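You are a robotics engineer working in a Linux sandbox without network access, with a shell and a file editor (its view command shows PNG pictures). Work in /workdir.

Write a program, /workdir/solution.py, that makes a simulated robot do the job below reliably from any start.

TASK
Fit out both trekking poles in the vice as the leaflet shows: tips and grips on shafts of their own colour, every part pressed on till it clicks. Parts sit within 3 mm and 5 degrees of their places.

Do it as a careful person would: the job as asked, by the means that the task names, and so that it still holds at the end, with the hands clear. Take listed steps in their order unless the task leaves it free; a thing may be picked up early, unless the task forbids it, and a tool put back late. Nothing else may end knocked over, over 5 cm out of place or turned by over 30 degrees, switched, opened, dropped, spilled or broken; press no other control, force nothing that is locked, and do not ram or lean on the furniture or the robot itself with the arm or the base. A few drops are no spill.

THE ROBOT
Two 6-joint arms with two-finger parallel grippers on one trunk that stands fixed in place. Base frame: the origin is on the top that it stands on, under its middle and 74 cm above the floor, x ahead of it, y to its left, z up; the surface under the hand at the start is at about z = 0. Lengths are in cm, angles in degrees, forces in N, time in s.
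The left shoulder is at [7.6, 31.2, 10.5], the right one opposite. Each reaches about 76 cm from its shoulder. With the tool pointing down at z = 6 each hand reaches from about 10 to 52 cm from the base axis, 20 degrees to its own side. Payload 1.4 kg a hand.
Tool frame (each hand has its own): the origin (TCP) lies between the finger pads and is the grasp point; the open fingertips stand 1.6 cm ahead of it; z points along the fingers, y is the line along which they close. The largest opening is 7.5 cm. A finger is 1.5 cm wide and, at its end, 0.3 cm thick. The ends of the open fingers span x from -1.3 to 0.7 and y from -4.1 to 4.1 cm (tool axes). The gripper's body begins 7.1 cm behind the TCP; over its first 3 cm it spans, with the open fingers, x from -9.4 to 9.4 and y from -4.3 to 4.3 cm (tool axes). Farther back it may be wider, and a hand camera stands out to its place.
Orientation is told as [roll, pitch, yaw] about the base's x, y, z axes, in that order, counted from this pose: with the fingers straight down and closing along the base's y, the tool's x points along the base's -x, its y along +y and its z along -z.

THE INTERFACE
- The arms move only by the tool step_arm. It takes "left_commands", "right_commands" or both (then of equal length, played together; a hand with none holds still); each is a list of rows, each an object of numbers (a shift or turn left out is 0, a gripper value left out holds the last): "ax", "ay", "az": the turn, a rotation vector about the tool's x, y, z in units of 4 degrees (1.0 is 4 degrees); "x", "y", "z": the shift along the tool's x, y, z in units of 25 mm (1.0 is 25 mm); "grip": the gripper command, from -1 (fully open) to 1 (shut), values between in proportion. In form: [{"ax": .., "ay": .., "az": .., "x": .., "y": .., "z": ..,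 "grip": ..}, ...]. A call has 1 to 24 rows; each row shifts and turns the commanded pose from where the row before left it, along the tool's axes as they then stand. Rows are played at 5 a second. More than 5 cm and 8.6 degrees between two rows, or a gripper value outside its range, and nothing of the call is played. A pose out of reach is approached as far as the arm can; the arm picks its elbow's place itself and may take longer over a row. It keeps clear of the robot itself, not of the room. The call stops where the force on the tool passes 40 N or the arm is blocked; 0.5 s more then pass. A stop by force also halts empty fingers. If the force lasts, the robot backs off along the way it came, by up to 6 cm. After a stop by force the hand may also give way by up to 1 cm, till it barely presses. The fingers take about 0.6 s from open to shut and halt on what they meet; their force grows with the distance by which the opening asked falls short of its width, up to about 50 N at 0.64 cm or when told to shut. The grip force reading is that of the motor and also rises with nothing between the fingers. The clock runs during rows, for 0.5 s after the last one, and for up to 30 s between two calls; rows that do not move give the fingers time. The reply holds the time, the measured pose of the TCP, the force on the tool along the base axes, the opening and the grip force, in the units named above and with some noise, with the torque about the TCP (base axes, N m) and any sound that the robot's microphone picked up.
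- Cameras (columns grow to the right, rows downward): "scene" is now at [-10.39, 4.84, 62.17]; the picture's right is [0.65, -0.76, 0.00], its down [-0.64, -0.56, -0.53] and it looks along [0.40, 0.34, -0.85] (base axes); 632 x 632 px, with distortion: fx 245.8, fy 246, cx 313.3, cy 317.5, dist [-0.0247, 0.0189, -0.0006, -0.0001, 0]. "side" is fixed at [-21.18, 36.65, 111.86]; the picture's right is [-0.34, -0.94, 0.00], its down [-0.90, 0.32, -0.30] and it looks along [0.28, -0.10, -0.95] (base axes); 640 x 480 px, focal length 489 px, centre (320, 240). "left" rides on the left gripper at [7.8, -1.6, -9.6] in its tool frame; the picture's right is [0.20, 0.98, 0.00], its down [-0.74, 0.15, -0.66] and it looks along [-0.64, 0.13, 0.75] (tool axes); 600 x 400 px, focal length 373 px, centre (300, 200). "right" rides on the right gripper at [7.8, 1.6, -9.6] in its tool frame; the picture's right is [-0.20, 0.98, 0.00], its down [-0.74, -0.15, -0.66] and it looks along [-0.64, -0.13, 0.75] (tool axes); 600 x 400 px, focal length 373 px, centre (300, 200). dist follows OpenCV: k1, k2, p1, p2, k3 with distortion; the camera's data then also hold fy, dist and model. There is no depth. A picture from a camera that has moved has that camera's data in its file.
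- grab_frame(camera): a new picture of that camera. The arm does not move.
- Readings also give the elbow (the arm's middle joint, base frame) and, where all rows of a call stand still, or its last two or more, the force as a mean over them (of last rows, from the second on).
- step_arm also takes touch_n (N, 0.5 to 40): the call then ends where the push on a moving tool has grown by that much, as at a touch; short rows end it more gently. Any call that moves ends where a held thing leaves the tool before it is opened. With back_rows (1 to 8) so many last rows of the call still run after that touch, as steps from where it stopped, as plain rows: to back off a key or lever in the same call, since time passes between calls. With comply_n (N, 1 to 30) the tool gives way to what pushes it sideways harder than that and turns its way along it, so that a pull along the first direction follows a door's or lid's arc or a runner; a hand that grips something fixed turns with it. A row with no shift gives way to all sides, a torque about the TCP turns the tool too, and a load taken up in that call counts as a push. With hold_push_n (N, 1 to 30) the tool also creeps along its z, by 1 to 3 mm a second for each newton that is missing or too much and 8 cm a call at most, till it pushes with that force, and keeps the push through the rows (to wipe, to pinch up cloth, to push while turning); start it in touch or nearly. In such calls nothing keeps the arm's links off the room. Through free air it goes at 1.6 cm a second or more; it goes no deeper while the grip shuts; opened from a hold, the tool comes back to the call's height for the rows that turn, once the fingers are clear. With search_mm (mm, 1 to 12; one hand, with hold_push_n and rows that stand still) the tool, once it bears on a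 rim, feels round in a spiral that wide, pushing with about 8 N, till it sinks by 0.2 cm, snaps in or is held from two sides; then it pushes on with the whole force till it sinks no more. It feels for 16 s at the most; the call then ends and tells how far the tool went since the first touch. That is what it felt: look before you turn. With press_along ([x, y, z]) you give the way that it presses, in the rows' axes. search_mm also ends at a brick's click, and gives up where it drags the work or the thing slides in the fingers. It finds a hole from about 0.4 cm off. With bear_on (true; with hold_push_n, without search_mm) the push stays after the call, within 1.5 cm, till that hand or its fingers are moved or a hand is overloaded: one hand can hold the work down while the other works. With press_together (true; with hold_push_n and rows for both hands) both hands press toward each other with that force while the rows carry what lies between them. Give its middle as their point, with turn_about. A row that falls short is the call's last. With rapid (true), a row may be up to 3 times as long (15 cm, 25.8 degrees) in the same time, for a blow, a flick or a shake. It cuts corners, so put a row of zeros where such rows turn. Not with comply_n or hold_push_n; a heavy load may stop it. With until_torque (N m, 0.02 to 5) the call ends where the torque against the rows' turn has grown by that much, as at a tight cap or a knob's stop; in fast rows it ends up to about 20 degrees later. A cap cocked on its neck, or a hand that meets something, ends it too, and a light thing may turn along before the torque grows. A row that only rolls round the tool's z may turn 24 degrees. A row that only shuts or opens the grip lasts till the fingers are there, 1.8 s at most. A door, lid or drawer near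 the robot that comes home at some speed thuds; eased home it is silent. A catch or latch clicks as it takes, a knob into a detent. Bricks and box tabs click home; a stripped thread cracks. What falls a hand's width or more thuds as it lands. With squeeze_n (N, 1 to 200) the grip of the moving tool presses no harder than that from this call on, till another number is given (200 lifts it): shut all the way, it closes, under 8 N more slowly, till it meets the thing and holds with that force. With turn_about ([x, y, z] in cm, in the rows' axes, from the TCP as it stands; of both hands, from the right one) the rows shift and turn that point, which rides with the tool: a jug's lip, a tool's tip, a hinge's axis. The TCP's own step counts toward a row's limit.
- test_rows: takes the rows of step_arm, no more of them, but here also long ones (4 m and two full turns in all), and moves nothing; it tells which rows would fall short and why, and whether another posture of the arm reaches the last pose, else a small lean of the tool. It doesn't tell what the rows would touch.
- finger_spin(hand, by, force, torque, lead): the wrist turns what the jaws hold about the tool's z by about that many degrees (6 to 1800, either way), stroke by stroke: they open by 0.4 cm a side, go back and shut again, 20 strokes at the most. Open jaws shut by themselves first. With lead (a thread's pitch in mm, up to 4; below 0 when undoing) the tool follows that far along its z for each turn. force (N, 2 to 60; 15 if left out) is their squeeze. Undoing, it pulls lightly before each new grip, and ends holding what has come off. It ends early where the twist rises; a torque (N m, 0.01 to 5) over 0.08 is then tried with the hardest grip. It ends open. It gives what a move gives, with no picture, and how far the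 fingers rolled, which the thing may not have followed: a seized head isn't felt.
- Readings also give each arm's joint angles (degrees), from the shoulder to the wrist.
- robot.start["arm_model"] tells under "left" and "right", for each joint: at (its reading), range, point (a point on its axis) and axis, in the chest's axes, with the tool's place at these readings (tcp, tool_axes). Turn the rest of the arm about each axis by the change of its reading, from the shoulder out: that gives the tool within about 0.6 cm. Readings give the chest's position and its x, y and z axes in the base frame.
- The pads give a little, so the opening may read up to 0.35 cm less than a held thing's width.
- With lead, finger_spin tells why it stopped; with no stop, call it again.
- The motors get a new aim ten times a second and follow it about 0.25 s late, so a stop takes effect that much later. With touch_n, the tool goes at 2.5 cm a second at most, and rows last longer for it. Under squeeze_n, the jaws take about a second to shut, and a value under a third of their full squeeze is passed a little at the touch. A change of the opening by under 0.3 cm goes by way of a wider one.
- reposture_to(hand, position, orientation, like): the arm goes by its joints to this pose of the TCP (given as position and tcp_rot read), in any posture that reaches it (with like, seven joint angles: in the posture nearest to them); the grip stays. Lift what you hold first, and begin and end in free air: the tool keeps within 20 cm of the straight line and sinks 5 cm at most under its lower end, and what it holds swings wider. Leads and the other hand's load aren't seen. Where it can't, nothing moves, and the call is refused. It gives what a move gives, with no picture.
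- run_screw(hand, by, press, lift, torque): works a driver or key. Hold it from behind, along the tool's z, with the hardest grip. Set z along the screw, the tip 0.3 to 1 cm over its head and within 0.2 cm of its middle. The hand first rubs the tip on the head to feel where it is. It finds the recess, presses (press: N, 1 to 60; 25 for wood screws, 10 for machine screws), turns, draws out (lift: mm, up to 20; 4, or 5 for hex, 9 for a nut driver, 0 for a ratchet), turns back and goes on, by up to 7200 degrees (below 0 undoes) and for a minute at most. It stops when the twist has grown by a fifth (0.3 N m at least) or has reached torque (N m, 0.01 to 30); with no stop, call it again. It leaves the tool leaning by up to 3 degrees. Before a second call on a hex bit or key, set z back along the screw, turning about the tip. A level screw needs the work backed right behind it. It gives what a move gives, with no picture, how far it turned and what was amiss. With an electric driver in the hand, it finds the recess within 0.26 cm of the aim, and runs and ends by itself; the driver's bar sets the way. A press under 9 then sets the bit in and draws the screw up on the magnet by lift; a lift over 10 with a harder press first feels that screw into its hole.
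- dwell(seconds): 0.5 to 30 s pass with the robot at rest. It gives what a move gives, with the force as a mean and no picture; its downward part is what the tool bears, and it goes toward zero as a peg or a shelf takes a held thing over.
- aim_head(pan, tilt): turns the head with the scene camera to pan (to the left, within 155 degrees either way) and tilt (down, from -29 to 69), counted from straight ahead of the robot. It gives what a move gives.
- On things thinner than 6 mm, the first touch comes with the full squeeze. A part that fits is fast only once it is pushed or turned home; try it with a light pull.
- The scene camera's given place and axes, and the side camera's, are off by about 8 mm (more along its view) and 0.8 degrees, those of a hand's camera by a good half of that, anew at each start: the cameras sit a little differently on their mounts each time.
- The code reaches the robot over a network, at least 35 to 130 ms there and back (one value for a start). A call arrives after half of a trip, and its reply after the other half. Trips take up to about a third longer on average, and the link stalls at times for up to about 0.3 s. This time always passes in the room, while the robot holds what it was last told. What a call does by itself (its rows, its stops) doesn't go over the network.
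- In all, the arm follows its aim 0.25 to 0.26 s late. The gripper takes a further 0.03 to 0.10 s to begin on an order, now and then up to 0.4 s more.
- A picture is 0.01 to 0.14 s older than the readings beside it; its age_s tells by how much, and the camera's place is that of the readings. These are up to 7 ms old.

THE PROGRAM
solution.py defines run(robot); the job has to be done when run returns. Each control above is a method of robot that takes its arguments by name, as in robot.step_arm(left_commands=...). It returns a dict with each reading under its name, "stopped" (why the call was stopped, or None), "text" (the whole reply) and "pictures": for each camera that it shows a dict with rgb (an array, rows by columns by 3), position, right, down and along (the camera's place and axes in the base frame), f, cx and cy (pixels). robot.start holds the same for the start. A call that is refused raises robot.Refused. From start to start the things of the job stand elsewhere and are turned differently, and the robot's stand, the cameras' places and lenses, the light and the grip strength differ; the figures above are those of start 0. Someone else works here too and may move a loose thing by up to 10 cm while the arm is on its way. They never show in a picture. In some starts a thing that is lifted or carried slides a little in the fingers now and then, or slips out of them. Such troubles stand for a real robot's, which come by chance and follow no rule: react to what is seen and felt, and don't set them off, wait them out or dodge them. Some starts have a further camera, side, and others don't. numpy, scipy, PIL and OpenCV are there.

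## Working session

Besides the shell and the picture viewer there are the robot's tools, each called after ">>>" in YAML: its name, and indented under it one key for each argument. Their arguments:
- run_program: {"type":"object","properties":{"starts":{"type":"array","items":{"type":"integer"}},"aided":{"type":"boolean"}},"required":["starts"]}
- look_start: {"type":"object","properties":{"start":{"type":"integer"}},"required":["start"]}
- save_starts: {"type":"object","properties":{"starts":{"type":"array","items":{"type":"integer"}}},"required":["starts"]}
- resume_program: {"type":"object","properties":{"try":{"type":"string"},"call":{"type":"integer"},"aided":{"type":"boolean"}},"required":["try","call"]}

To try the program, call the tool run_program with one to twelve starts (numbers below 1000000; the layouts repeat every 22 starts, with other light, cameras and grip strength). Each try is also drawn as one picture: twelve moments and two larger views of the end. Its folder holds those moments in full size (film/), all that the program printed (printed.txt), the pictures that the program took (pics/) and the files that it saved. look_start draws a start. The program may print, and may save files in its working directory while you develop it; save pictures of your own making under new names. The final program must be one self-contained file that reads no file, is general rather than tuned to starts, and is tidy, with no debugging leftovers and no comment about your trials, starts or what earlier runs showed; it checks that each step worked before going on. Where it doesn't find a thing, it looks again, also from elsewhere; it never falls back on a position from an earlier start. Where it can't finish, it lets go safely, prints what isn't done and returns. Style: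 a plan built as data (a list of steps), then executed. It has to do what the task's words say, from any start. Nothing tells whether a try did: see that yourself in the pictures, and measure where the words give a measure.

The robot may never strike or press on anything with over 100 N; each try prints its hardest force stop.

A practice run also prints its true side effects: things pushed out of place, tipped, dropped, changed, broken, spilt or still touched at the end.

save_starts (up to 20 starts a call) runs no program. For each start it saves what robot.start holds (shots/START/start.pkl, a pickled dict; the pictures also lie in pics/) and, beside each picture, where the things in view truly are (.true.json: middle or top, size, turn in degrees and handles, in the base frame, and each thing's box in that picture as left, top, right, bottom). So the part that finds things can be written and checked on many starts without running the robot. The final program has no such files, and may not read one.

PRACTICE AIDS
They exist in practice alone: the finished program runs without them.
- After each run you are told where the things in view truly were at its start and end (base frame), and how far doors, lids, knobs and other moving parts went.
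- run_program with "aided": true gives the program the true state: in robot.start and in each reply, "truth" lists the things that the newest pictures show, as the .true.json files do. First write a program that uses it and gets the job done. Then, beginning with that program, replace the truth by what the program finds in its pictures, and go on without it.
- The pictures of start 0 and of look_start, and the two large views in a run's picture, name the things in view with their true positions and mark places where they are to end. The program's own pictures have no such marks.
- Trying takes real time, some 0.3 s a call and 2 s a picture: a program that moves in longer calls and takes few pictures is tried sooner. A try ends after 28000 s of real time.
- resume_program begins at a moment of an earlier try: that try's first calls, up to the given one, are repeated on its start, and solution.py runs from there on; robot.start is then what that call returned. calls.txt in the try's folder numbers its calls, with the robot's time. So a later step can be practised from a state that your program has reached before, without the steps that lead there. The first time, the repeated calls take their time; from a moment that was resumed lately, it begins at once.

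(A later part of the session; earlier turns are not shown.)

>>> run_program:
  starts: [220,221,222,223,224,225,226,227,228,229,230,231]
  aided: false

```text
start 220: the program ran to its end; ended at 450 s after 395 calls; force stops 0; side effects: none; picture: runs/035_start220/film.png
truly, at the start (base frame, cm): red pole tip middle [8.2, 52.4, 4.6], turned -105.0 degrees; mud basket middle [15.0, 56.8, 1.8], turned -105.0 degrees; rubber foot middle [8.8, 58.4, 2.8], turned -105.0 degrees; red pole grip middle [14.4, 50.7, 7.0], turned -105.0 degrees; grip cap middle [3.2, 56.3, 2.0], turned -105.0 degrees; blue pole tip middle [17.2, -1.8, 4.6], turned -70.0 degrees; mud basket middle [24.4, -5.6, 1.8], turned -70.0 degrees; rubber foot middle [18.3, -7.8, 2.8], turned -70.0 degrees; blue pole grip middle [23.3, 0.4, 7.0], turned -70.0 degrees; grip cap middle [12.6, -6.1, 2.0], turned -70.0 degrees; leaflet middle [37.2, 34.2, 13.3], turned -86.0 degrees; left peg board middle [9.9, 55.0, 1.3], turned -105.0 degrees; right peg board middle [19.2, -4.3, 1.3], turned -70.0 degrees
truly, at the end (base frame, cm): red pole tip middle [16.0, 36.5, 9.4], turned 116.0 degrees; mud basket middle [16.0, 36.5, 7.8], turned -76.0 degrees; rubber foot middle [16.0, 36.6, 12.4], turned -138.0 degrees; red pole grip middle [16.0, 27.5, 10.5], turned -179.0 degrees; grip cap middle [16.0, 27.5, 16.5], turned 145.0 degrees; blue pole tip middle [16.1, 18.4, 9.4], turned -9.0 degrees; mud basket middle [16.0, 18.5, 7.8], turned -87.0 degrees; rubber foot middle [16.1, 18.4, 12.4], turned -70.0 degrees; blue pole grip middle [16.0, 9.5, 10.5], turned -48.0 degrees; grip cap middle [16.0, 9.5, 16.5], turned -55.0 degrees; leaflet middle [37.2, 34.2, 13.3],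 turned -86.0 degrees; left peg board middle [9.9, 55.0, 1.3], turned -105.0 degrees
Both poles are fitted out.

start 221: the program ran to its end; ended at 446 s after 413 calls; force stops 0; side effects: none; picture: runs/035_start221/film.png
truly, at the start (base frame, cm): red pole tip middle [17.3, 8.9, 4.6], turned -86.0 degrees; mud basket middle [22.4, 15.3, 1.8], turned -86.0 degrees; rubber foot middle [16.0, 14.8, 2.8], turned -86.0 degrees; red pole grip middle [23.8, 9.3, 7.0], turned -86.0 degrees; grip cap middle [11.4, 11.0, 2.0], turned -86.0 degrees; blue pole tip middle [23.5, -44.0, 4.6], turned -90.0 degrees; mud basket middle [29.0, -50.0, 1.8], turned -90.0 degrees; rubber foot middle [22.5, -50.0, 2.8], turned -90.0 degrees; blue pole grip middle [30.0, -44.0, 7.0], turned -90.0 degrees; grip cap middle [17.7, -46.5, 2.0], turned -90.0 degrees; right peg board middle [24.5, -47.0, 1.3], turned -90.0 degrees; left peg board middle [18.1, 12.0, 1.3], turned -86.0 degrees; leaflet middle [43.9, -7.2, 13.3], turned -83.0 degrees
truly, at the end (base frame, cm): red pole tip middle [16.0, -3.4, 9.4], turned -28.0 degrees; mud basket middle [16.0, -3.5, 7.8], turned -101.0 degrees; rubber foot middle [16.0, -3.4, 12.4], turned -94.0 degrees; red pole grip middle [16.0, -12.5, 10.5], turned -91.0 degrees; grip cap middle [16.0, -12.5, 16.5], turned -108.0 degrees; blue pole tip middle [16.0, -21.4, 9.5], turned 80.0 degrees; mud basket middle [16.0, -21.5, 7.9], turned 5.0 degrees; rubber foot middle [16.1, -21.4, 12.5], turned 2.0 degrees; blue pole grip middle [16.0, -30.5, 10.5], turned -84.0 degrees; grip cap middle [16.0, -30.5, 16.5], turned -80.0 degrees; right peg board middle [24.5, -47.0, 1.3], turned -90.0 degrees; leaflet middle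 [43.9, -7.2, 13.3], turned -83.0 degrees; left peg board middle [18.2, 12.0, 1.3], turned -86.0 degrees
Both poles are fitted out.

start 222: the program ran to its end; ended at 475 s after 408 calls; force stops 0; side effects: none; picture: runs/035_start222/film.png
truly, at the start (base frame, cm): red pole tip middle [8.0, 48.5, 4.6], turned -67.0 degrees; mud basket middle [10.7, 56.1, 1.8], turned -67.0 degrees; rubber foot middle [4.7, 53.6, 2.8], turned -67.0 degrees; red pole grip middle [13.9, 51.0, 7.0], turned -67.0 degrees; grip cap middle [1.6, 48.5, 2.0], turned -67.0 degrees; blue pole tip middle [20.3, -4.5, 4.6], turned -91.0 degrees; mud basket middle [25.8, -10.6, 1.8], turned -91.0 degrees; rubber foot middle [19.3, -10.5, 2.8], turned -91.0 degrees; blue pole grip middle [26.8, -4.6, 7.0], turned -91.0 degrees; grip cap middle [14.5, -6.9, 2.0], turned -91.0 degrees; leaflet middle [42.8, 31.8, 13.3], turned -97.0 degrees; right peg board middle [21.3, -7.5, 1.3], turned -91.0 degrees; left peg board middle [7.7, 51.6, 1.3], turned -67.0 degrees
truly, at the end (base frame, cm): red pole tip middle [16.0, 36.5, 9.4], turned 177.0 degrees; mud basket middle [16.0, 36.5, 7.8], turned -94.0 degrees; rubber foot middle [15.9, 36.5, 12.4], turned -129.0 degrees; red pole grip middle [16.0, 27.5, 10.5], turned -124.0 degrees; grip cap middle [16.0, 27.5, 16.5], turned -151.0 degrees; blue pole tip middle [16.0, 18.4, 9.4], turned 4.0 degrees; mud basket middle [16.0, 18.5, 7.8], turned -77.0 degrees; rubber foot middle [16.1, 18.4, 12.4], turned -69.0 degrees; blue pole grip middle [16.0, 9.5, 10.5], turned -96.0 degrees; grip cap middle [16.0, 9.5, 16.5], turned -78.0 degrees; leaflet middle [42.8, 31.8, 13.3], turned -97.0 degrees; left peg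 board middle [7.7, 51.6, 1.3], turned -67.0 degrees
Both poles are fitted out.

start 223: the program ran to its end; ended at 467 s after 413 calls; force stops 0; side effects: none; picture: runs/035_start223/film.png
truly, at the start (base frame, cm): red pole tip middle [18.3, 13.1, 4.6], turned -83.0 degrees; mud basket middle [23.1, 19.7, 1.8], turned -83.0 degrees; rubber foot middle [16.6, 18.9, 2.8], turned -83.0 degrees; red pole grip middle [24.8, 13.8, 7.0], turned -83.0 degrees; grip cap middle [12.3, 14.9, 2.0], turned -83.0 degrees; blue pole tip middle [10.8, -45.4, 4.6], turned -89.0 degrees; mud basket middle [16.5, -51.2, 1.8], turned -89.0 degrees; rubber foot middle [10.0, -51.4, 2.8], turned -89.0 degrees; blue pole grip middle [17.3, -45.2, 7.0], turned -89.0 degrees; grip cap middle [5.1, -48.0, 2.0], turned -89.0 degrees; leaflet middle [39.8, -29.0, 13.3], turned -107.0 degrees; left peg board middle [19.0, 16.2, 1.3], turned -83.0 degrees; right peg board middle [11.9, -48.3, 1.3], turned -89.0 degrees
truly, at the end (base frame, cm): red pole tip middle [16.0, -3.5, 9.4], turned -26.0 degrees; mud basket middle [16.0, -3.5, 7.8], turned 143.0 degrees; rubber foot middle [16.0, -3.5, 12.4], turned -92.0 degrees; red pole grip middle [16.0, -12.5, 10.5], turned -90.0 degrees; grip cap middle [16.0, -12.5, 16.5], turned -119.0 degrees; blue pole tip middle [16.0, -21.5, 9.4], turned 80.0 degrees; mud basket middle [16.0, -21.5, 7.8], turned 2.0 degrees; rubber foot middle [16.0, -21.5, 12.4], turned 25.0 degrees; blue pole grip middle [16.0, -30.5, 10.5], turned -66.0 degrees; grip cap middle [16.0, -30.5, 16.5], turned 30.0 degrees; leaflet middle [39.8, -29.0, 13.3], turned -107.0 degrees; left peg board middle [19.0, 16.2, 1.3], turned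 -83.0 degrees; right peg board middle [11.9, -48.3, 1.3], turned -89.0 degrees
Both poles are fitted out.

start 224: the program ran to its end; ended at 497 s after 429 calls; force stops 0; side effects: none; picture: runs/035_start224/film.png
truly, at the start (base frame, cm): red pole tip middle [7.5, 47.5, 4.6], turned -94.0 degrees; mud basket middle [13.4, 53.1, 1.8], turned -94.0 degrees; rubber foot middle [6.9, 53.5, 2.8], turned -94.0 degrees; red pole grip middle [14.0, 47.1, 7.0], turned -94.0 degrees; grip cap middle [1.9, 50.3, 2.0], turned -94.0 degrees; blue pole tip middle [22.2, -8.1, 4.6], turned -84.0 degrees; mud basket middle [28.3, -13.5, 1.8], turned -84.0 degrees; rubber foot middle [21.9, -14.2, 2.8], turned -84.0 degrees; blue pole grip middle [28.7, -7.4, 7.0], turned -84.0 degrees; grip cap middle [16.7, -11.3, 2.0], turned -84.0 degrees; leaflet middle [39.8, 23.0, 13.3], turned -91.0 degrees; right peg board middle [23.5, -11.0, 1.3], turned -84.0 degrees; left peg board middle [8.7, 50.4, 1.3], turned -94.0 degrees
truly, at the end (base frame, cm): red pole tip middle [16.0, 36.5, 9.4], turned 176.0 degrees; mud basket middle [16.0, 36.5, 7.8], turned -106.0 degrees; rubber foot middle [16.0, 36.5, 12.4], turned -136.0 degrees; red pole grip middle [16.0, 27.5, 10.5], turned -146.0 degrees; grip cap middle [16.0, 27.5, 16.5], turned 121.0 degrees; blue pole tip middle [16.0, 18.5, 9.4], turned 4.0 degrees; mud basket middle [16.0, 18.5, 7.8], turned -35.0 degrees; rubber foot middle [16.0, 18.4, 12.4], turned -63.0 degrees; blue pole grip middle [16.0, 9.5, 10.5], turned -89.0 degrees; grip cap middle [16.0, 9.5, 16.5], turned -72.0 degrees; left peg board middle [8.7, 50.4, 1.3], turned -94.0 degrees; leaflet middle [39.8, 23.0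, 13.3], turned -91.0 degrees
Both poles are fitted out.

start 225: the program ran to its end; ended at 480 s after 424 calls; force stops 0; side effects: none; picture: runs/035_start225/film.png
truly, at the start (base frame, cm): red pole tip middle [21.0, 5.8, 4.6], turned -123.0 degrees; mud basket middle [28.9, 7.9, 1.8], turned -123.0 degrees; rubber foot middle [23.4, 11.4, 2.8], turned -123.0 degrees; red pole grip middle [26.5, 2.3, 7.0], turned -123.0 degrees; grip cap middle [17.4, 11.0, 2.0], turned -123.0 degrees; blue pole tip middle [12.4, -48.9, 4.6], turned -84.0 degrees; mud basket middle [18.5, -54.3, 1.8], turned -84.0 degrees; rubber foot middle [12.1, -55.0, 2.8], turned -84.0 degrees; blue pole grip middle [18.8, -48.2, 7.0], turned -84.0 degrees; grip cap middle [6.9, -52.1, 2.0], turned -84.0 degrees; leaflet middle [41.6, -29.6, 13.3], turned -74.0 degrees; left peg board middle [23.4, 7.8, 1.3], turned -123.0 degrees; right peg board middle [13.7, -51.8, 1.3], turned -84.0 degrees
truly, at the end (base frame, cm): red pole tip middle [16.0, -3.4, 9.5], turned -155.0 degrees; mud basket middle [16.0, -3.5, 7.9], turned -63.0 degrees; rubber foot middle [16.1, -3.4, 12.5], turned -93.0 degrees; red pole grip middle [16.0, -12.5, 10.5], turned -120.0 degrees; grip cap middle [16.0, -12.5, 16.5], turned -130.0 degrees; blue pole tip middle [16.0, -21.5, 9.4], turned 76.0 degrees; mud basket middle [16.0, -21.5, 7.8], turned 5.0 degrees; rubber foot middle [16.1, -21.5, 12.4], turned 25.0 degrees; blue pole grip middle [16.0, -30.5, 10.5], turned -47.0 degrees; grip cap middle [16.0, -30.5, 16.5], turned 21.0 degrees; leaflet middle [41.6, -29.6, 13.3], turned -74.0 degrees; right peg board middle [13.7, -51.8, 1.3], turned -84.0 degrees; left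 peg board middle [23.5, 7.8, 1.3], turned -123.0 degrees
red basket: the red foot has been moved
Both poles are fitted out.

start 226: the program ran to its end; ended at 1944 s after 1342 calls; force stops 2, the hardest at 40 N; side effects: none; picture: runs/035_start226/film.png
truly, at the start (base frame, cm): red pole tip middle [25.8, 11.0, 4.6], turned -72.0 degrees; mud basket middle [29.2, 18.4, 1.8], turned -72.0 degrees; rubber foot middle [23.0, 16.4, 2.8], turned -72.0 degrees; red pole grip middle [32.0, 13.0, 7.0], turned -72.0 degrees; grip cap middle [19.5, 11.6, 2.0], turned -72.0 degrees; blue pole tip middle [15.2, -44.9, 4.6], turned -76.0 degrees; mud basket middle [22.0, -49.3, 1.8], turned -76.0 degrees; rubber foot middle [15.7, -50.9, 2.8], turned -76.0 degrees; blue pole grip middle [21.5, -43.2, 7.0], turned -76.0 degrees; grip cap middle [10.2, -48.7, 2.0], turned -76.0 degrees; right peg board middle [16.9, -47.5, 1.3], turned -76.0 degrees; left peg board middle [25.8, 14.2, 1.3], turned -72.0 degrees
truly, at the end (base frame, cm): red pole tip middle [16.0, -3.5, 9.4], turned -18.0 degrees; mud basket middle [16.0, -3.5, 7.8], turned 143.0 degrees; rubber foot middle [16.0, -3.5, 12.4], turned -73.0 degrees; red pole grip middle [16.0, -12.5, 10.5], turned -71.0 degrees; grip cap middle [16.0, -12.5, 16.5], turned -77.0 degrees; blue pole tip middle [16.0, -21.5, 9.4], turned 80.0 degrees; mud basket middle [16.0, -21.5, 7.8], turned 9.0 degrees; rubber foot middle [16.0, -21.5, 12.4], turned -38.0 degrees; blue pole grip middle [16.0, -30.5, 10.5], turned -66.0 degrees; grip cap middle [16.0, -30.5, 16.5], turned 143.0 degrees; leaflet middle [43.3, -18.3, 13.3], turned -85.0 degrees; right peg board middle [16.9, -47.5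, 1.3], turned -76.0 degrees; left peg board middle [25.8, 14.2, 1.3], turned -72.0 degrees
blue foot: the blue foot has been moved
blue cap: it has slipped out of the fingers
blue cap: it is nowhere to be seen
blue cap: the arm was stopped: stopped in row 5 (left hand): the force on the tool passed its limit at 40 N (the readings are from after the stop); the commanded pose is now the measured one
blue cap: the arm was stopped: stopped in row 4 (left hand): the force on the tool passed its limit at 40 N (the readings are from after the stop); the commanded pose is now the measured one
blue cap: it is nowhere to be seen
blue cap: it is not where it should be
Both poles are fitted out.

start 227: the program ran to its end; ended at 737 s after 639 calls; force stops 0; side effects: none; picture: runs/035_start227/film.png
truly, at the start (base frame, cm): red pole tip middle [24.4, 8.3, 4.6], turned -107.0 degrees; mud basket middle [31.4, 12.5, 1.8], turned -107.0 degrees; rubber foot middle [25.2, 14.3, 2.8], turned -107.0 degrees; red pole grip middle [30.7, 6.4, 7.0], turned -107.0 degrees; grip cap middle [19.6, 12.3, 2.0], turned -107.0 degrees; blue pole tip middle [11.4, -46.9, 4.6], turned -110.0 degrees; mud basket middle [14.5, -54.4, 1.8], turned -110.0 degrees; rubber foot middle [8.4, -52.2, 2.8], turned -110.0 degrees; blue pole grip middle [17.5, -49.0, 7.0], turned -110.0 degrees; grip cap middle [5.1, -47.3, 2.0], turned -110.0 degrees; leaflet middle [40.1, -29.4, 13.3], turned -99.0 degrees; left peg board middle [26.2, 10.9, 1.3], turned -107.0 degrees; right peg board middle [11.3, -50.0, 1.3], turned -110.0 degrees
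truly, at the end (base frame, cm): red pole tip middle [16.0, -3.4, 9.4], turned -165.0 degrees; mud basket middle [16.0, -3.5, 7.8], turned 143.0 degrees; rubber foot middle [16.1, -3.4, 12.4], turned -97.0 degrees; red pole grip middle [16.0, -12.5, 10.5], turned -103.0 degrees; grip cap middle [16.0, -12.5, 16.5], turned -119.0 degrees; blue pole tip middle [16.0, -21.5, 9.4], turned 80.0 degrees; mud basket middle [16.0, -21.5, 7.8], turned 3.0 degrees; rubber foot middle [16.1, -21.4, 12.4], turned -16.0 degrees; blue pole grip middle [16.0, -30.5, 10.5], turned -63.0 degrees; grip cap middle [16.0, -30.5, 16.5], turned -13.0 degrees; leaflet middle [40.1, -29.4, 13.3], turned -99.0 degrees; left peg board middle [26.2, 10.9, 1.3], turned -107.0 degrees; right peg board middle [11.3, -50.0, 1.3], turned -110.0 degrees
blue foot: it has slipped out of the fingers
blue cap: it is not where it should be
Both poles are fitted out.

start 228: the program ran to its end; ended at 463 s after 389 calls; force stops 0; side effects: none; picture: runs/035_start228/film.png
truly, at the start (base frame, cm): red pole tip middle [7.5, 48.5, 4.6], turned -76.0 degrees; mud basket middle [11.4, 55.7, 1.8], turned -76.0 degrees; rubber foot middle [5.1, 54.0, 2.8], turned -76.0 degrees; red pole grip middle [13.8, 50.1, 7.0], turned -76.0 degrees; grip cap middle [1.3, 49.5, 2.0], turned -76.0 degrees; blue pole tip middle [19.0, -8.4, 4.6], turned -84.0 degrees; mud basket middle [25.1, -13.7, 1.8], turned -84.0 degrees; rubber foot middle [18.7, -14.5, 2.8], turned -84.0 degrees; blue pole grip middle [25.4, -7.7, 7.0], turned -84.0 degrees; grip cap middle [13.5, -11.5, 2.0], turned -84.0 degrees; leaflet middle [45.8, 24.8, 13.3], turned -100.0 degrees; right peg board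 middle [20.3, -11.3, 1.3], turned -84.0 degrees; left peg board middle [7.8, 51.6, 1.3], turned -76.0 degrees
truly, at the end (base frame, cm): red pole tip middle [16.0, 36.5, 9.4], turned 174.0 degrees; mud basket middle [16.0, 36.5, 7.8], turned -93.0 degrees; rubber foot middle [16.0, 36.5, 12.4], turned -136.0 degrees; red pole grip middle [16.0, 27.5, 10.5], turned -135.0 degrees; grip cap middle [16.0, 27.5, 16.5], turned 135.0 degrees; blue pole tip middle [16.0, 18.5, 9.4], turned -6.0 degrees; mud basket middle [16.0, 18.5, 7.8], turned -40.0 degrees; rubber foot middle [16.1, 18.4, 12.4], turned -65.0 degrees; blue pole grip middle [16.0, 9.5, 10.5], turned -86.0 degrees; grip cap middle [16.0, 9.5, 16.5], turned -69.0 degrees; left peg board middle [7.8, 51.7, 1.3], turned -76.0 degrees; leaflet middle [45.8, 24.8, 13.3], turned -100.0 degrees; right peg board middle [20.3, -11.3, 1.3], turned -84.0 degrees
Both poles are fitted out.

start 229: the program ran to its end; ended at 455 s after 396 calls; force stops 0; side effects: none; picture: runs/035_start229/film.png
truly, at the start (base frame, cm): red pole tip middle [11.3, 54.1, 4.6], turned -72.0 degrees; mud basket middle [14.7, 61.5, 1.8], turned -72.0 degrees; rubber foot middle [8.5, 59.5, 2.8], turned -72.0 degrees; red pole grip middle [17.5, 56.0, 7.0], turned -72.0 degrees; grip cap middle [5.0, 54.6, 2.0], turned -72.0 degrees; blue pole tip middle [24.4, -5.6, 4.6], turned -125.0 degrees; mud basket middle [25.5, -13.6, 1.8], turned -125.0 degrees; rubber foot middle [20.1, -9.9, 2.8], turned -125.0 degrees; blue pole grip middle [29.7, -9.3, 7.0], turned -125.0 degrees; grip cap middle [18.2, -4.3, 2.0], turned -125.0 degrees; leaflet middle [38.4, 29.1, 13.3], turned -99.0 degrees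; right peg board middle [23.5, -8.6, 1.3], turned -125.0 degrees; left peg board middle [11.3, 57.2, 1.3], turned -72.0 degrees
truly, at the end (base frame, cm): red pole tip middle [16.0, 36.5, 9.4], turned -160.0 degrees; mud basket middle [16.0, 36.5, 7.8], turned -90.0 degrees; rubber foot middle [16.0, 36.5, 12.4], turned -123.0 degrees; red pole grip middle [16.0, 27.5, 10.5], turned -126.0 degrees; grip cap middle [16.0, 27.5, 16.5], turned 180.0 degrees; blue pole tip middle [16.0, 18.4, 9.4], turned -7.0 degrees; mud basket middle [16.0, 18.5, 7.8], turned -53.0 degrees; rubber foot middle [16.1, 18.4, 12.4], turned -106.0 degrees; blue pole grip middle [16.0, 9.5, 10.5], turned -131.0 degrees; grip cap middle [16.0, 9.5, 16.5], turned -125.0 degrees; left peg board middle [11.4, 57.2, 1.3], turned -72.0 degrees; leaflet middle [38.4, 29.1, 13.3], turned -99.0 degrees
Both poles are fitted out.

start 230: the program ran to its end; ended at 475 s after 428 calls; force stops 0; side effects: none; picture: runs/035_start230/film.png
truly, at the start (base frame, cm): red pole tip middle [5.0, 45.3, 4.6], turned -62.0 degrees; mud basket middle [7.1, 53.2, 1.8], turned -62.0 degrees; rubber foot middle [1.3, 50.2, 2.8], turned -62.0 degrees; red pole grip middle [10.7, 48.3, 7.0], turned -62.0 degrees; grip cap middle [-1.3, 44.8, 2.0], turned -62.0 degrees; blue pole tip middle [16.6, -7.2, 4.6], turned -68.0 degrees; mud basket middle [24.0, -10.7, 1.8], turned -68.0 degrees; rubber foot middle [18.0, -13.2, 2.8], turned -68.0 degrees; blue pole grip middle [22.7, -4.8, 7.0], turned -68.0 degrees; grip cap middle [12.2, -11.7, 2.0], turned -68.0 degrees; leaflet middle [37.2, 33.8, 13.3], turned -83.0 degrees; left peg board middle [4.5, 48.4, 1.3], turned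 -62.0 degrees; right peg board middle [18.7, -9.6, 1.3], turned -68.0 degrees
truly, at the end (base frame, cm): red pole tip middle [16.0, 36.5, 9.4], turned -47.0 degrees; mud basket middle [16.0, 36.5, 7.9], turned -124.0 degrees; rubber foot middle [16.1, 36.6, 12.5], turned -133.0 degrees; red pole grip middle [16.0, 27.5, 10.5], turned -142.0 degrees; grip cap middle [16.0, 27.5, 16.5], turned -119.0 degrees; blue pole tip middle [16.0, 18.5, 9.4], turned 7.0 degrees; mud basket middle [16.0, 18.5, 7.8], turned -57.0 degrees; rubber foot middle [16.1, 18.5, 12.4], turned -62.0 degrees; blue pole grip middle [16.0, 9.5, 10.5], turned -67.0 degrees; grip cap middle [16.0, 9.5, 16.5], turned -49.0 degrees; left peg board middle [4.5, 48.4, 1.3], turned -62.0 degrees; leaflet middle [37.2, 33.8, 13.3], turned -83.0 degrees
Both poles are fitted out.

start 231: the program ran to its end; ended at 457 s after 389 calls; force stops 0; side effects: none; picture: runs/035_start231/film.png
truly, at the start (base frame, cm): red pole tip middle [6.8, 50.8, 4.6], turned -61.0 degrees; mud basket middle [8.6, 58.7, 1.8], turned -61.0 degrees; rubber foot middle [2.9, 55.5, 2.8], turned -61.0 degrees; red pole grip middle [12.4, 54.0, 7.0], turned -61.0 degrees; grip cap middle [0.5, 50.1, 2.0], turned -61.0 degrees; blue pole tip middle [16.4, -5.3, 4.6], turned -93.0 degrees; mud basket middle [21.5, -11.6, 1.8], turned -93.0 degrees; rubber foot middle [15.0, -11.3, 2.8], turned -93.0 degrees; blue pole grip middle [22.8, -5.7, 7.0], turned -93.0 degrees; grip cap middle [10.4, -7.5, 2.0], turned -93.0 degrees; leaflet middle [43.6, 13.2, 13.3], turned -89.0 degrees; right peg board middle [17.2, -8.4, 1.3], turned -93.0 degrees; left peg board middle [6.1, 53.9, 1.3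], turned -61.0 degrees
truly, at the end (base frame, cm): red pole tip middle [16.0, 36.5, 9.4], turned 172.0 degrees; mud basket middle [16.0, 36.5, 7.8], turned -91.0 degrees; rubber foot middle [16.0, 36.5, 12.4], turned -124.0 degrees; red pole grip middle [16.0, 27.5, 10.5], turned -124.0 degrees; grip cap middle [16.0, 27.5, 16.5], turned -154.0 degrees; blue pole tip middle [16.1, 18.4, 9.4], turned -8.0 degrees; mud basket middle [16.0, 18.5, 7.8], turned -88.0 degrees; rubber foot middle [16.1, 18.3, 12.4], turned -65.0 degrees; blue pole grip middle [16.0, 9.5, 10.5], turned -93.0 degrees; grip cap middle [16.0, 9.5, 16.5], turned -75.0 degrees; left peg board middle [6.1, 53.9, 1.3], turned -61.0 degrees; leaflet middle [43.6, 13.2, 13.3], turned -89.0 degrees
Both poles are fitted out.
```

View /workdir/runs/035_start226/film.png

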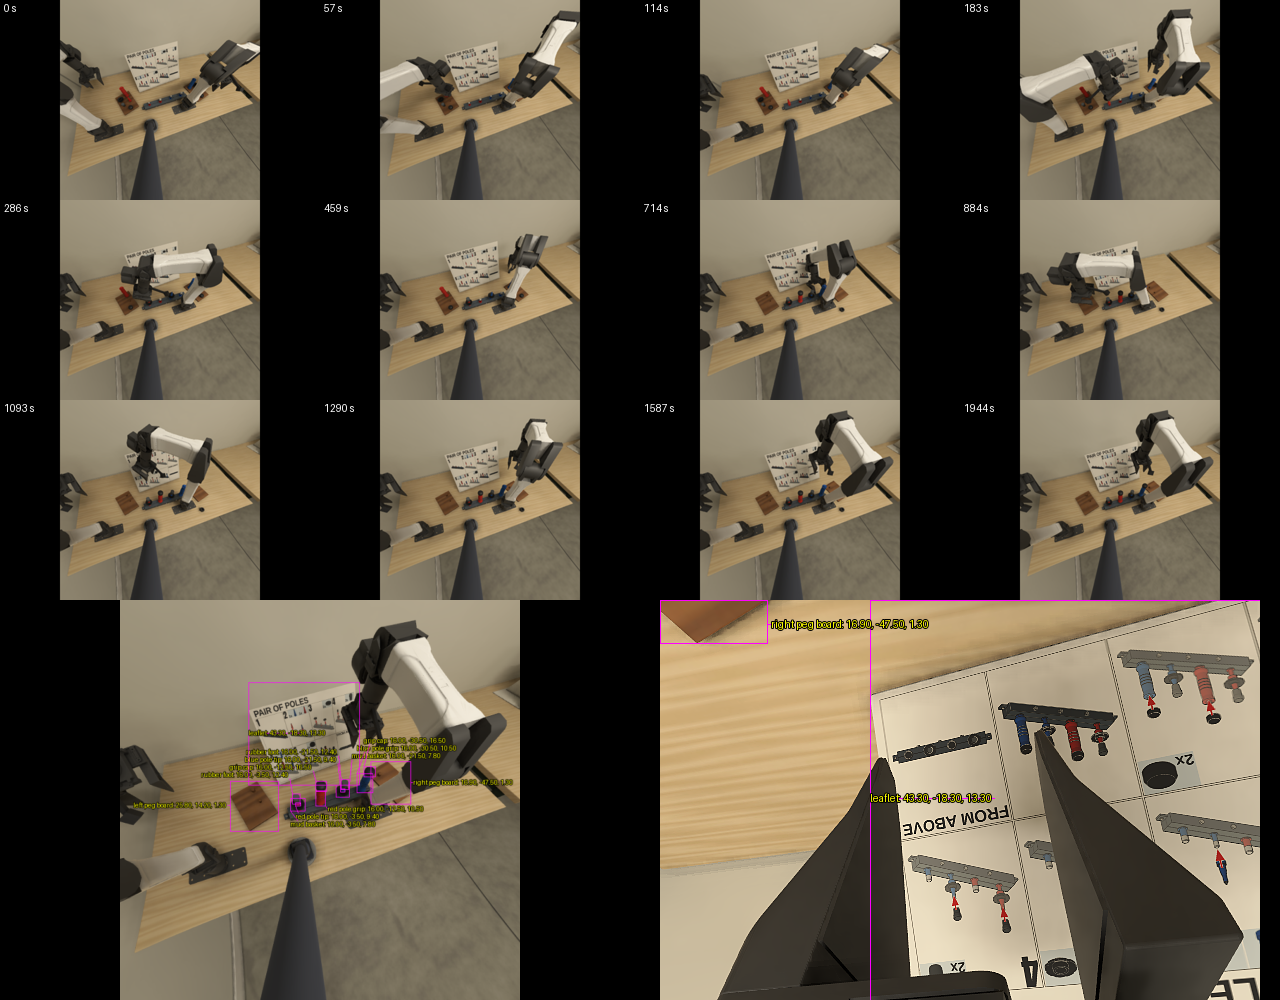

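```bash
cd /workdir && ls runs/035_start226 && cat runs/035_start226/printed.txt && wc -l runs/035_start226/calls.txt && grep -n -i -E "stop|thud|click" runs/035_start226/calls.txt | cut -c1-220 | head -40; ls runs/035_start226/pics | wc -l; sed -n 1,5p runs/035_start226/calls.txt | cut -c1-300
```

```text
calls.txt
film
film.png
pics
printed.txt
solution.py
blue foot: the blue foot has been moved
blue cap: it has slipped out of the fingers
blue cap: it is nowhere to be seen
blue cap: the arm was stopped: stopped in row 5 (left hand): the force on the tool passed its limit at 40 N (the readings are from after the stop); the commanded pose is now the measured one
blue cap: the arm was stopped: stopped in row 4 (left hand): the force on the tool passed its limit at 40 N (the readings are from after the stop); the commanded pose is now the measured one
blue cap: it is nowhere to be seen
blue cap: it is not where it should be
Both poles are fitted out.
1342 runs/035_start226/calls.txt
534
1 2.2 s step_arm
2 4.9 s step_arm
3 7.9 s step_arm
4 10.2 s step_arm
5 12.4 s step_arm
```

```bash
cd /workdir && ls runs/035_start226/pics | grep png | tr '\n' ' ' | cut -c1-6000; echo; awk '{printf "%s:%s:%s ", $1,$2,substr($4,1,4)}' runs/035_start226/calls.txt | cut -c5000-16000 | fold -w 4000 | head -1 | cut -c1-200; cat dev/pv.py
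```

```text
000_left.png 000_right.png 000_scene.png 000_side.png 014_left.png 016_left.png 018_left.png 022_left.png 024_left.png 026_left.png 030_left.png 038_left.png 041_left.png 043_left.png 046_left.png 052_left.png 055_left.png 065_left.png 076_right.png 078_right.png 080_right.png 084_right.png 086_right.png 088_right.png 092_right.png 099_right.png 1001_right.png 1008_right.png 1014_left.png 1018_left.png 101_right.png 1025_right.png 1032_right.png 103_right.png 1040_right.png 1042_right.png 1048_right.png 1060_left.png 1068_right.png 1074_left.png 1078_left.png 107_right.png 1083_right.png 1102_left.png 1110_left.png 1115_left.png 1120_left.png 1122_left.png 1135_left.png 113_right.png 1143_right.png 1145_right.png 1151_left.png 1156_left.png 115_right.png 1178_left.png 1183_left.png 1189_right.png 1195_right.png 1219_left.png 1228_right.png 1237_left.png 123_right.png 1244_right.png 1248_right.png 1252_right.png 1255_right.png 1262_right.png 1267_right.png 1272_right.png 1278_right.png 1280_right.png 1282_right.png 1285_right.png 1287_right.png 1291_right.png 1300_right.png 1303_right.png 1307_right.png 1310_right.png 1313_right.png 1317_right.png 131_left.png 1320_right.png 1327_right.png 1329_right.png 1331_right.png 1334_right.png 1336_right.png 1340_right.png 1350_right.png 1357_right.png 1359_right.png 1361_right.png 1364_right.png 1366_right.png 1370_right.png 1379_right.png 1384_right.png 1386_right.png 1388_right.png 1391_right.png 1395_right.png 1397_right.png 1399_right.png 139_left.png 1406_right.png 141_left.png 143_left.png 146_left.png 153_left.png 155_left.png 157_left.png 159_left.png 161_left.png 168_left.png 177_right.png 184_right.png 187_right.png 189_right.png 192_right.png 198_right.png 200_right.png 202_right.png 204_right.png 206_right.png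 212_right.png 218_right.png 223_right.png 226_right.png 228_right.png 230_right.png 233_right.png 239_right.png 241_right.png 245_right.png 247_right.png 249_right.png 251_right.png 255_right.png 263_right.png 269_right.png 273_right.png 277_right.png 281_right.png 286_right.png 304_right.png 306_right.png 308_right.png 312_right.png 314_right.png 319_right.png 329_right.png 337_right.png 339_right.png 341_right.png 344_right.png 346_right.png 351_right.png 359_right.png 365_right.png 367_right.png 369_right.png 371_right.png 374_right.png 380_right.png 382_right.png 384_right.png 389_right.png 391_right.png 393_right.png 395_right.png 398_right.png 404_right.png 409_right.png 411_right.png 413_right.png 415_right.png 418_right.png 421_right.png 426_right.png 428_right.png 436_right.png 444_right.png 450_right.png 452_right.png 454_right.png 457_right.png 461_right.png 463_right.png 465_right.png 473_right.png 479_right.png 485_right.png 487_right.png 489_right.png 492_right.png 497_right.png 499_right.png 505_right.png 513_right.png 519_right.png 521_right.png 523_right.png 527_right.png 534_right.png 538_right.png 542_right.png 546_right.png 551_right.png 553_scene.png 575_right.png 580_right.png 586_right.png 591_right.png 616_right.png 620_right.png 624_right.png 629_right.png 633_right.png 639_right.png 645_right.png 653_right.png 661_left.png 667_left.png 677_left.png 683_left.png 690_right.png 697_right.png 709_left.png 715_left.png 720_left.png 724_left.png 737_left.png 746_right.png 761_left.png 766_left.png 774_left.png 780_right.png 784_right.png 790_right.png 795_right.png 799_right.png 806_right.png 813_right.png 835_right.png 843_left.png 849_left.png 853_left.png 858_left.png 885_left.png 899_right.png 903_right.png 907_right.png 911_right.png 920_right.png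 923_scene.png 927_right.png 934_right.png 941_right.png 947_right.png 951_right.png 973_right.png 978_right.png 983_left.png 989_right.png 996_right.png 

.9:step 347:487.0:step 348:487.1:grab 349:488.2:step 350:488.3:grab 351:489.4:step 352:489.6:grab 353:490.7:step 354:490.8:grab 355:492.2:step 356:493.2:step 357:493.4:grab 358:494.1:test 359:494.9:te
# usage: pv.py rundir cols width n1 n2 ...
import sys,glob,cv2,numpy as np
d=sys.argv[1]; cols=int(sys.argv[2]); w=int(sys.argv[3]); ims=[]
F=sorted(glob.glob(d+'/pics/*.png'))
for a in sys.argv[4:]:
    for f in F:
        if int(f.split('/')[-1].split('_')[0])==int(a):
            im=cv2.imread(f); im=np.uint8(255*(im/255.)**.75)
            im=cv2.resize(np.ascontiguousarray(im[::-1,::-1] if 'scene' not in f else im),(w,w*2//3),interpolation=cv2.INTER_AREA)
            cv2.putText(im,f.split('/')[-1][:-4],(4,16),0,0.55,(0,255,255),2); ims.append(im)
while len(ims)%cols: ims.append(ims[0]*0)
cv2.imwrite('/workdir/dev/m0.png',np.vstack([np.hstack(ims[i:i+cols]) for i in range(0,len(ims),cols)]))
```

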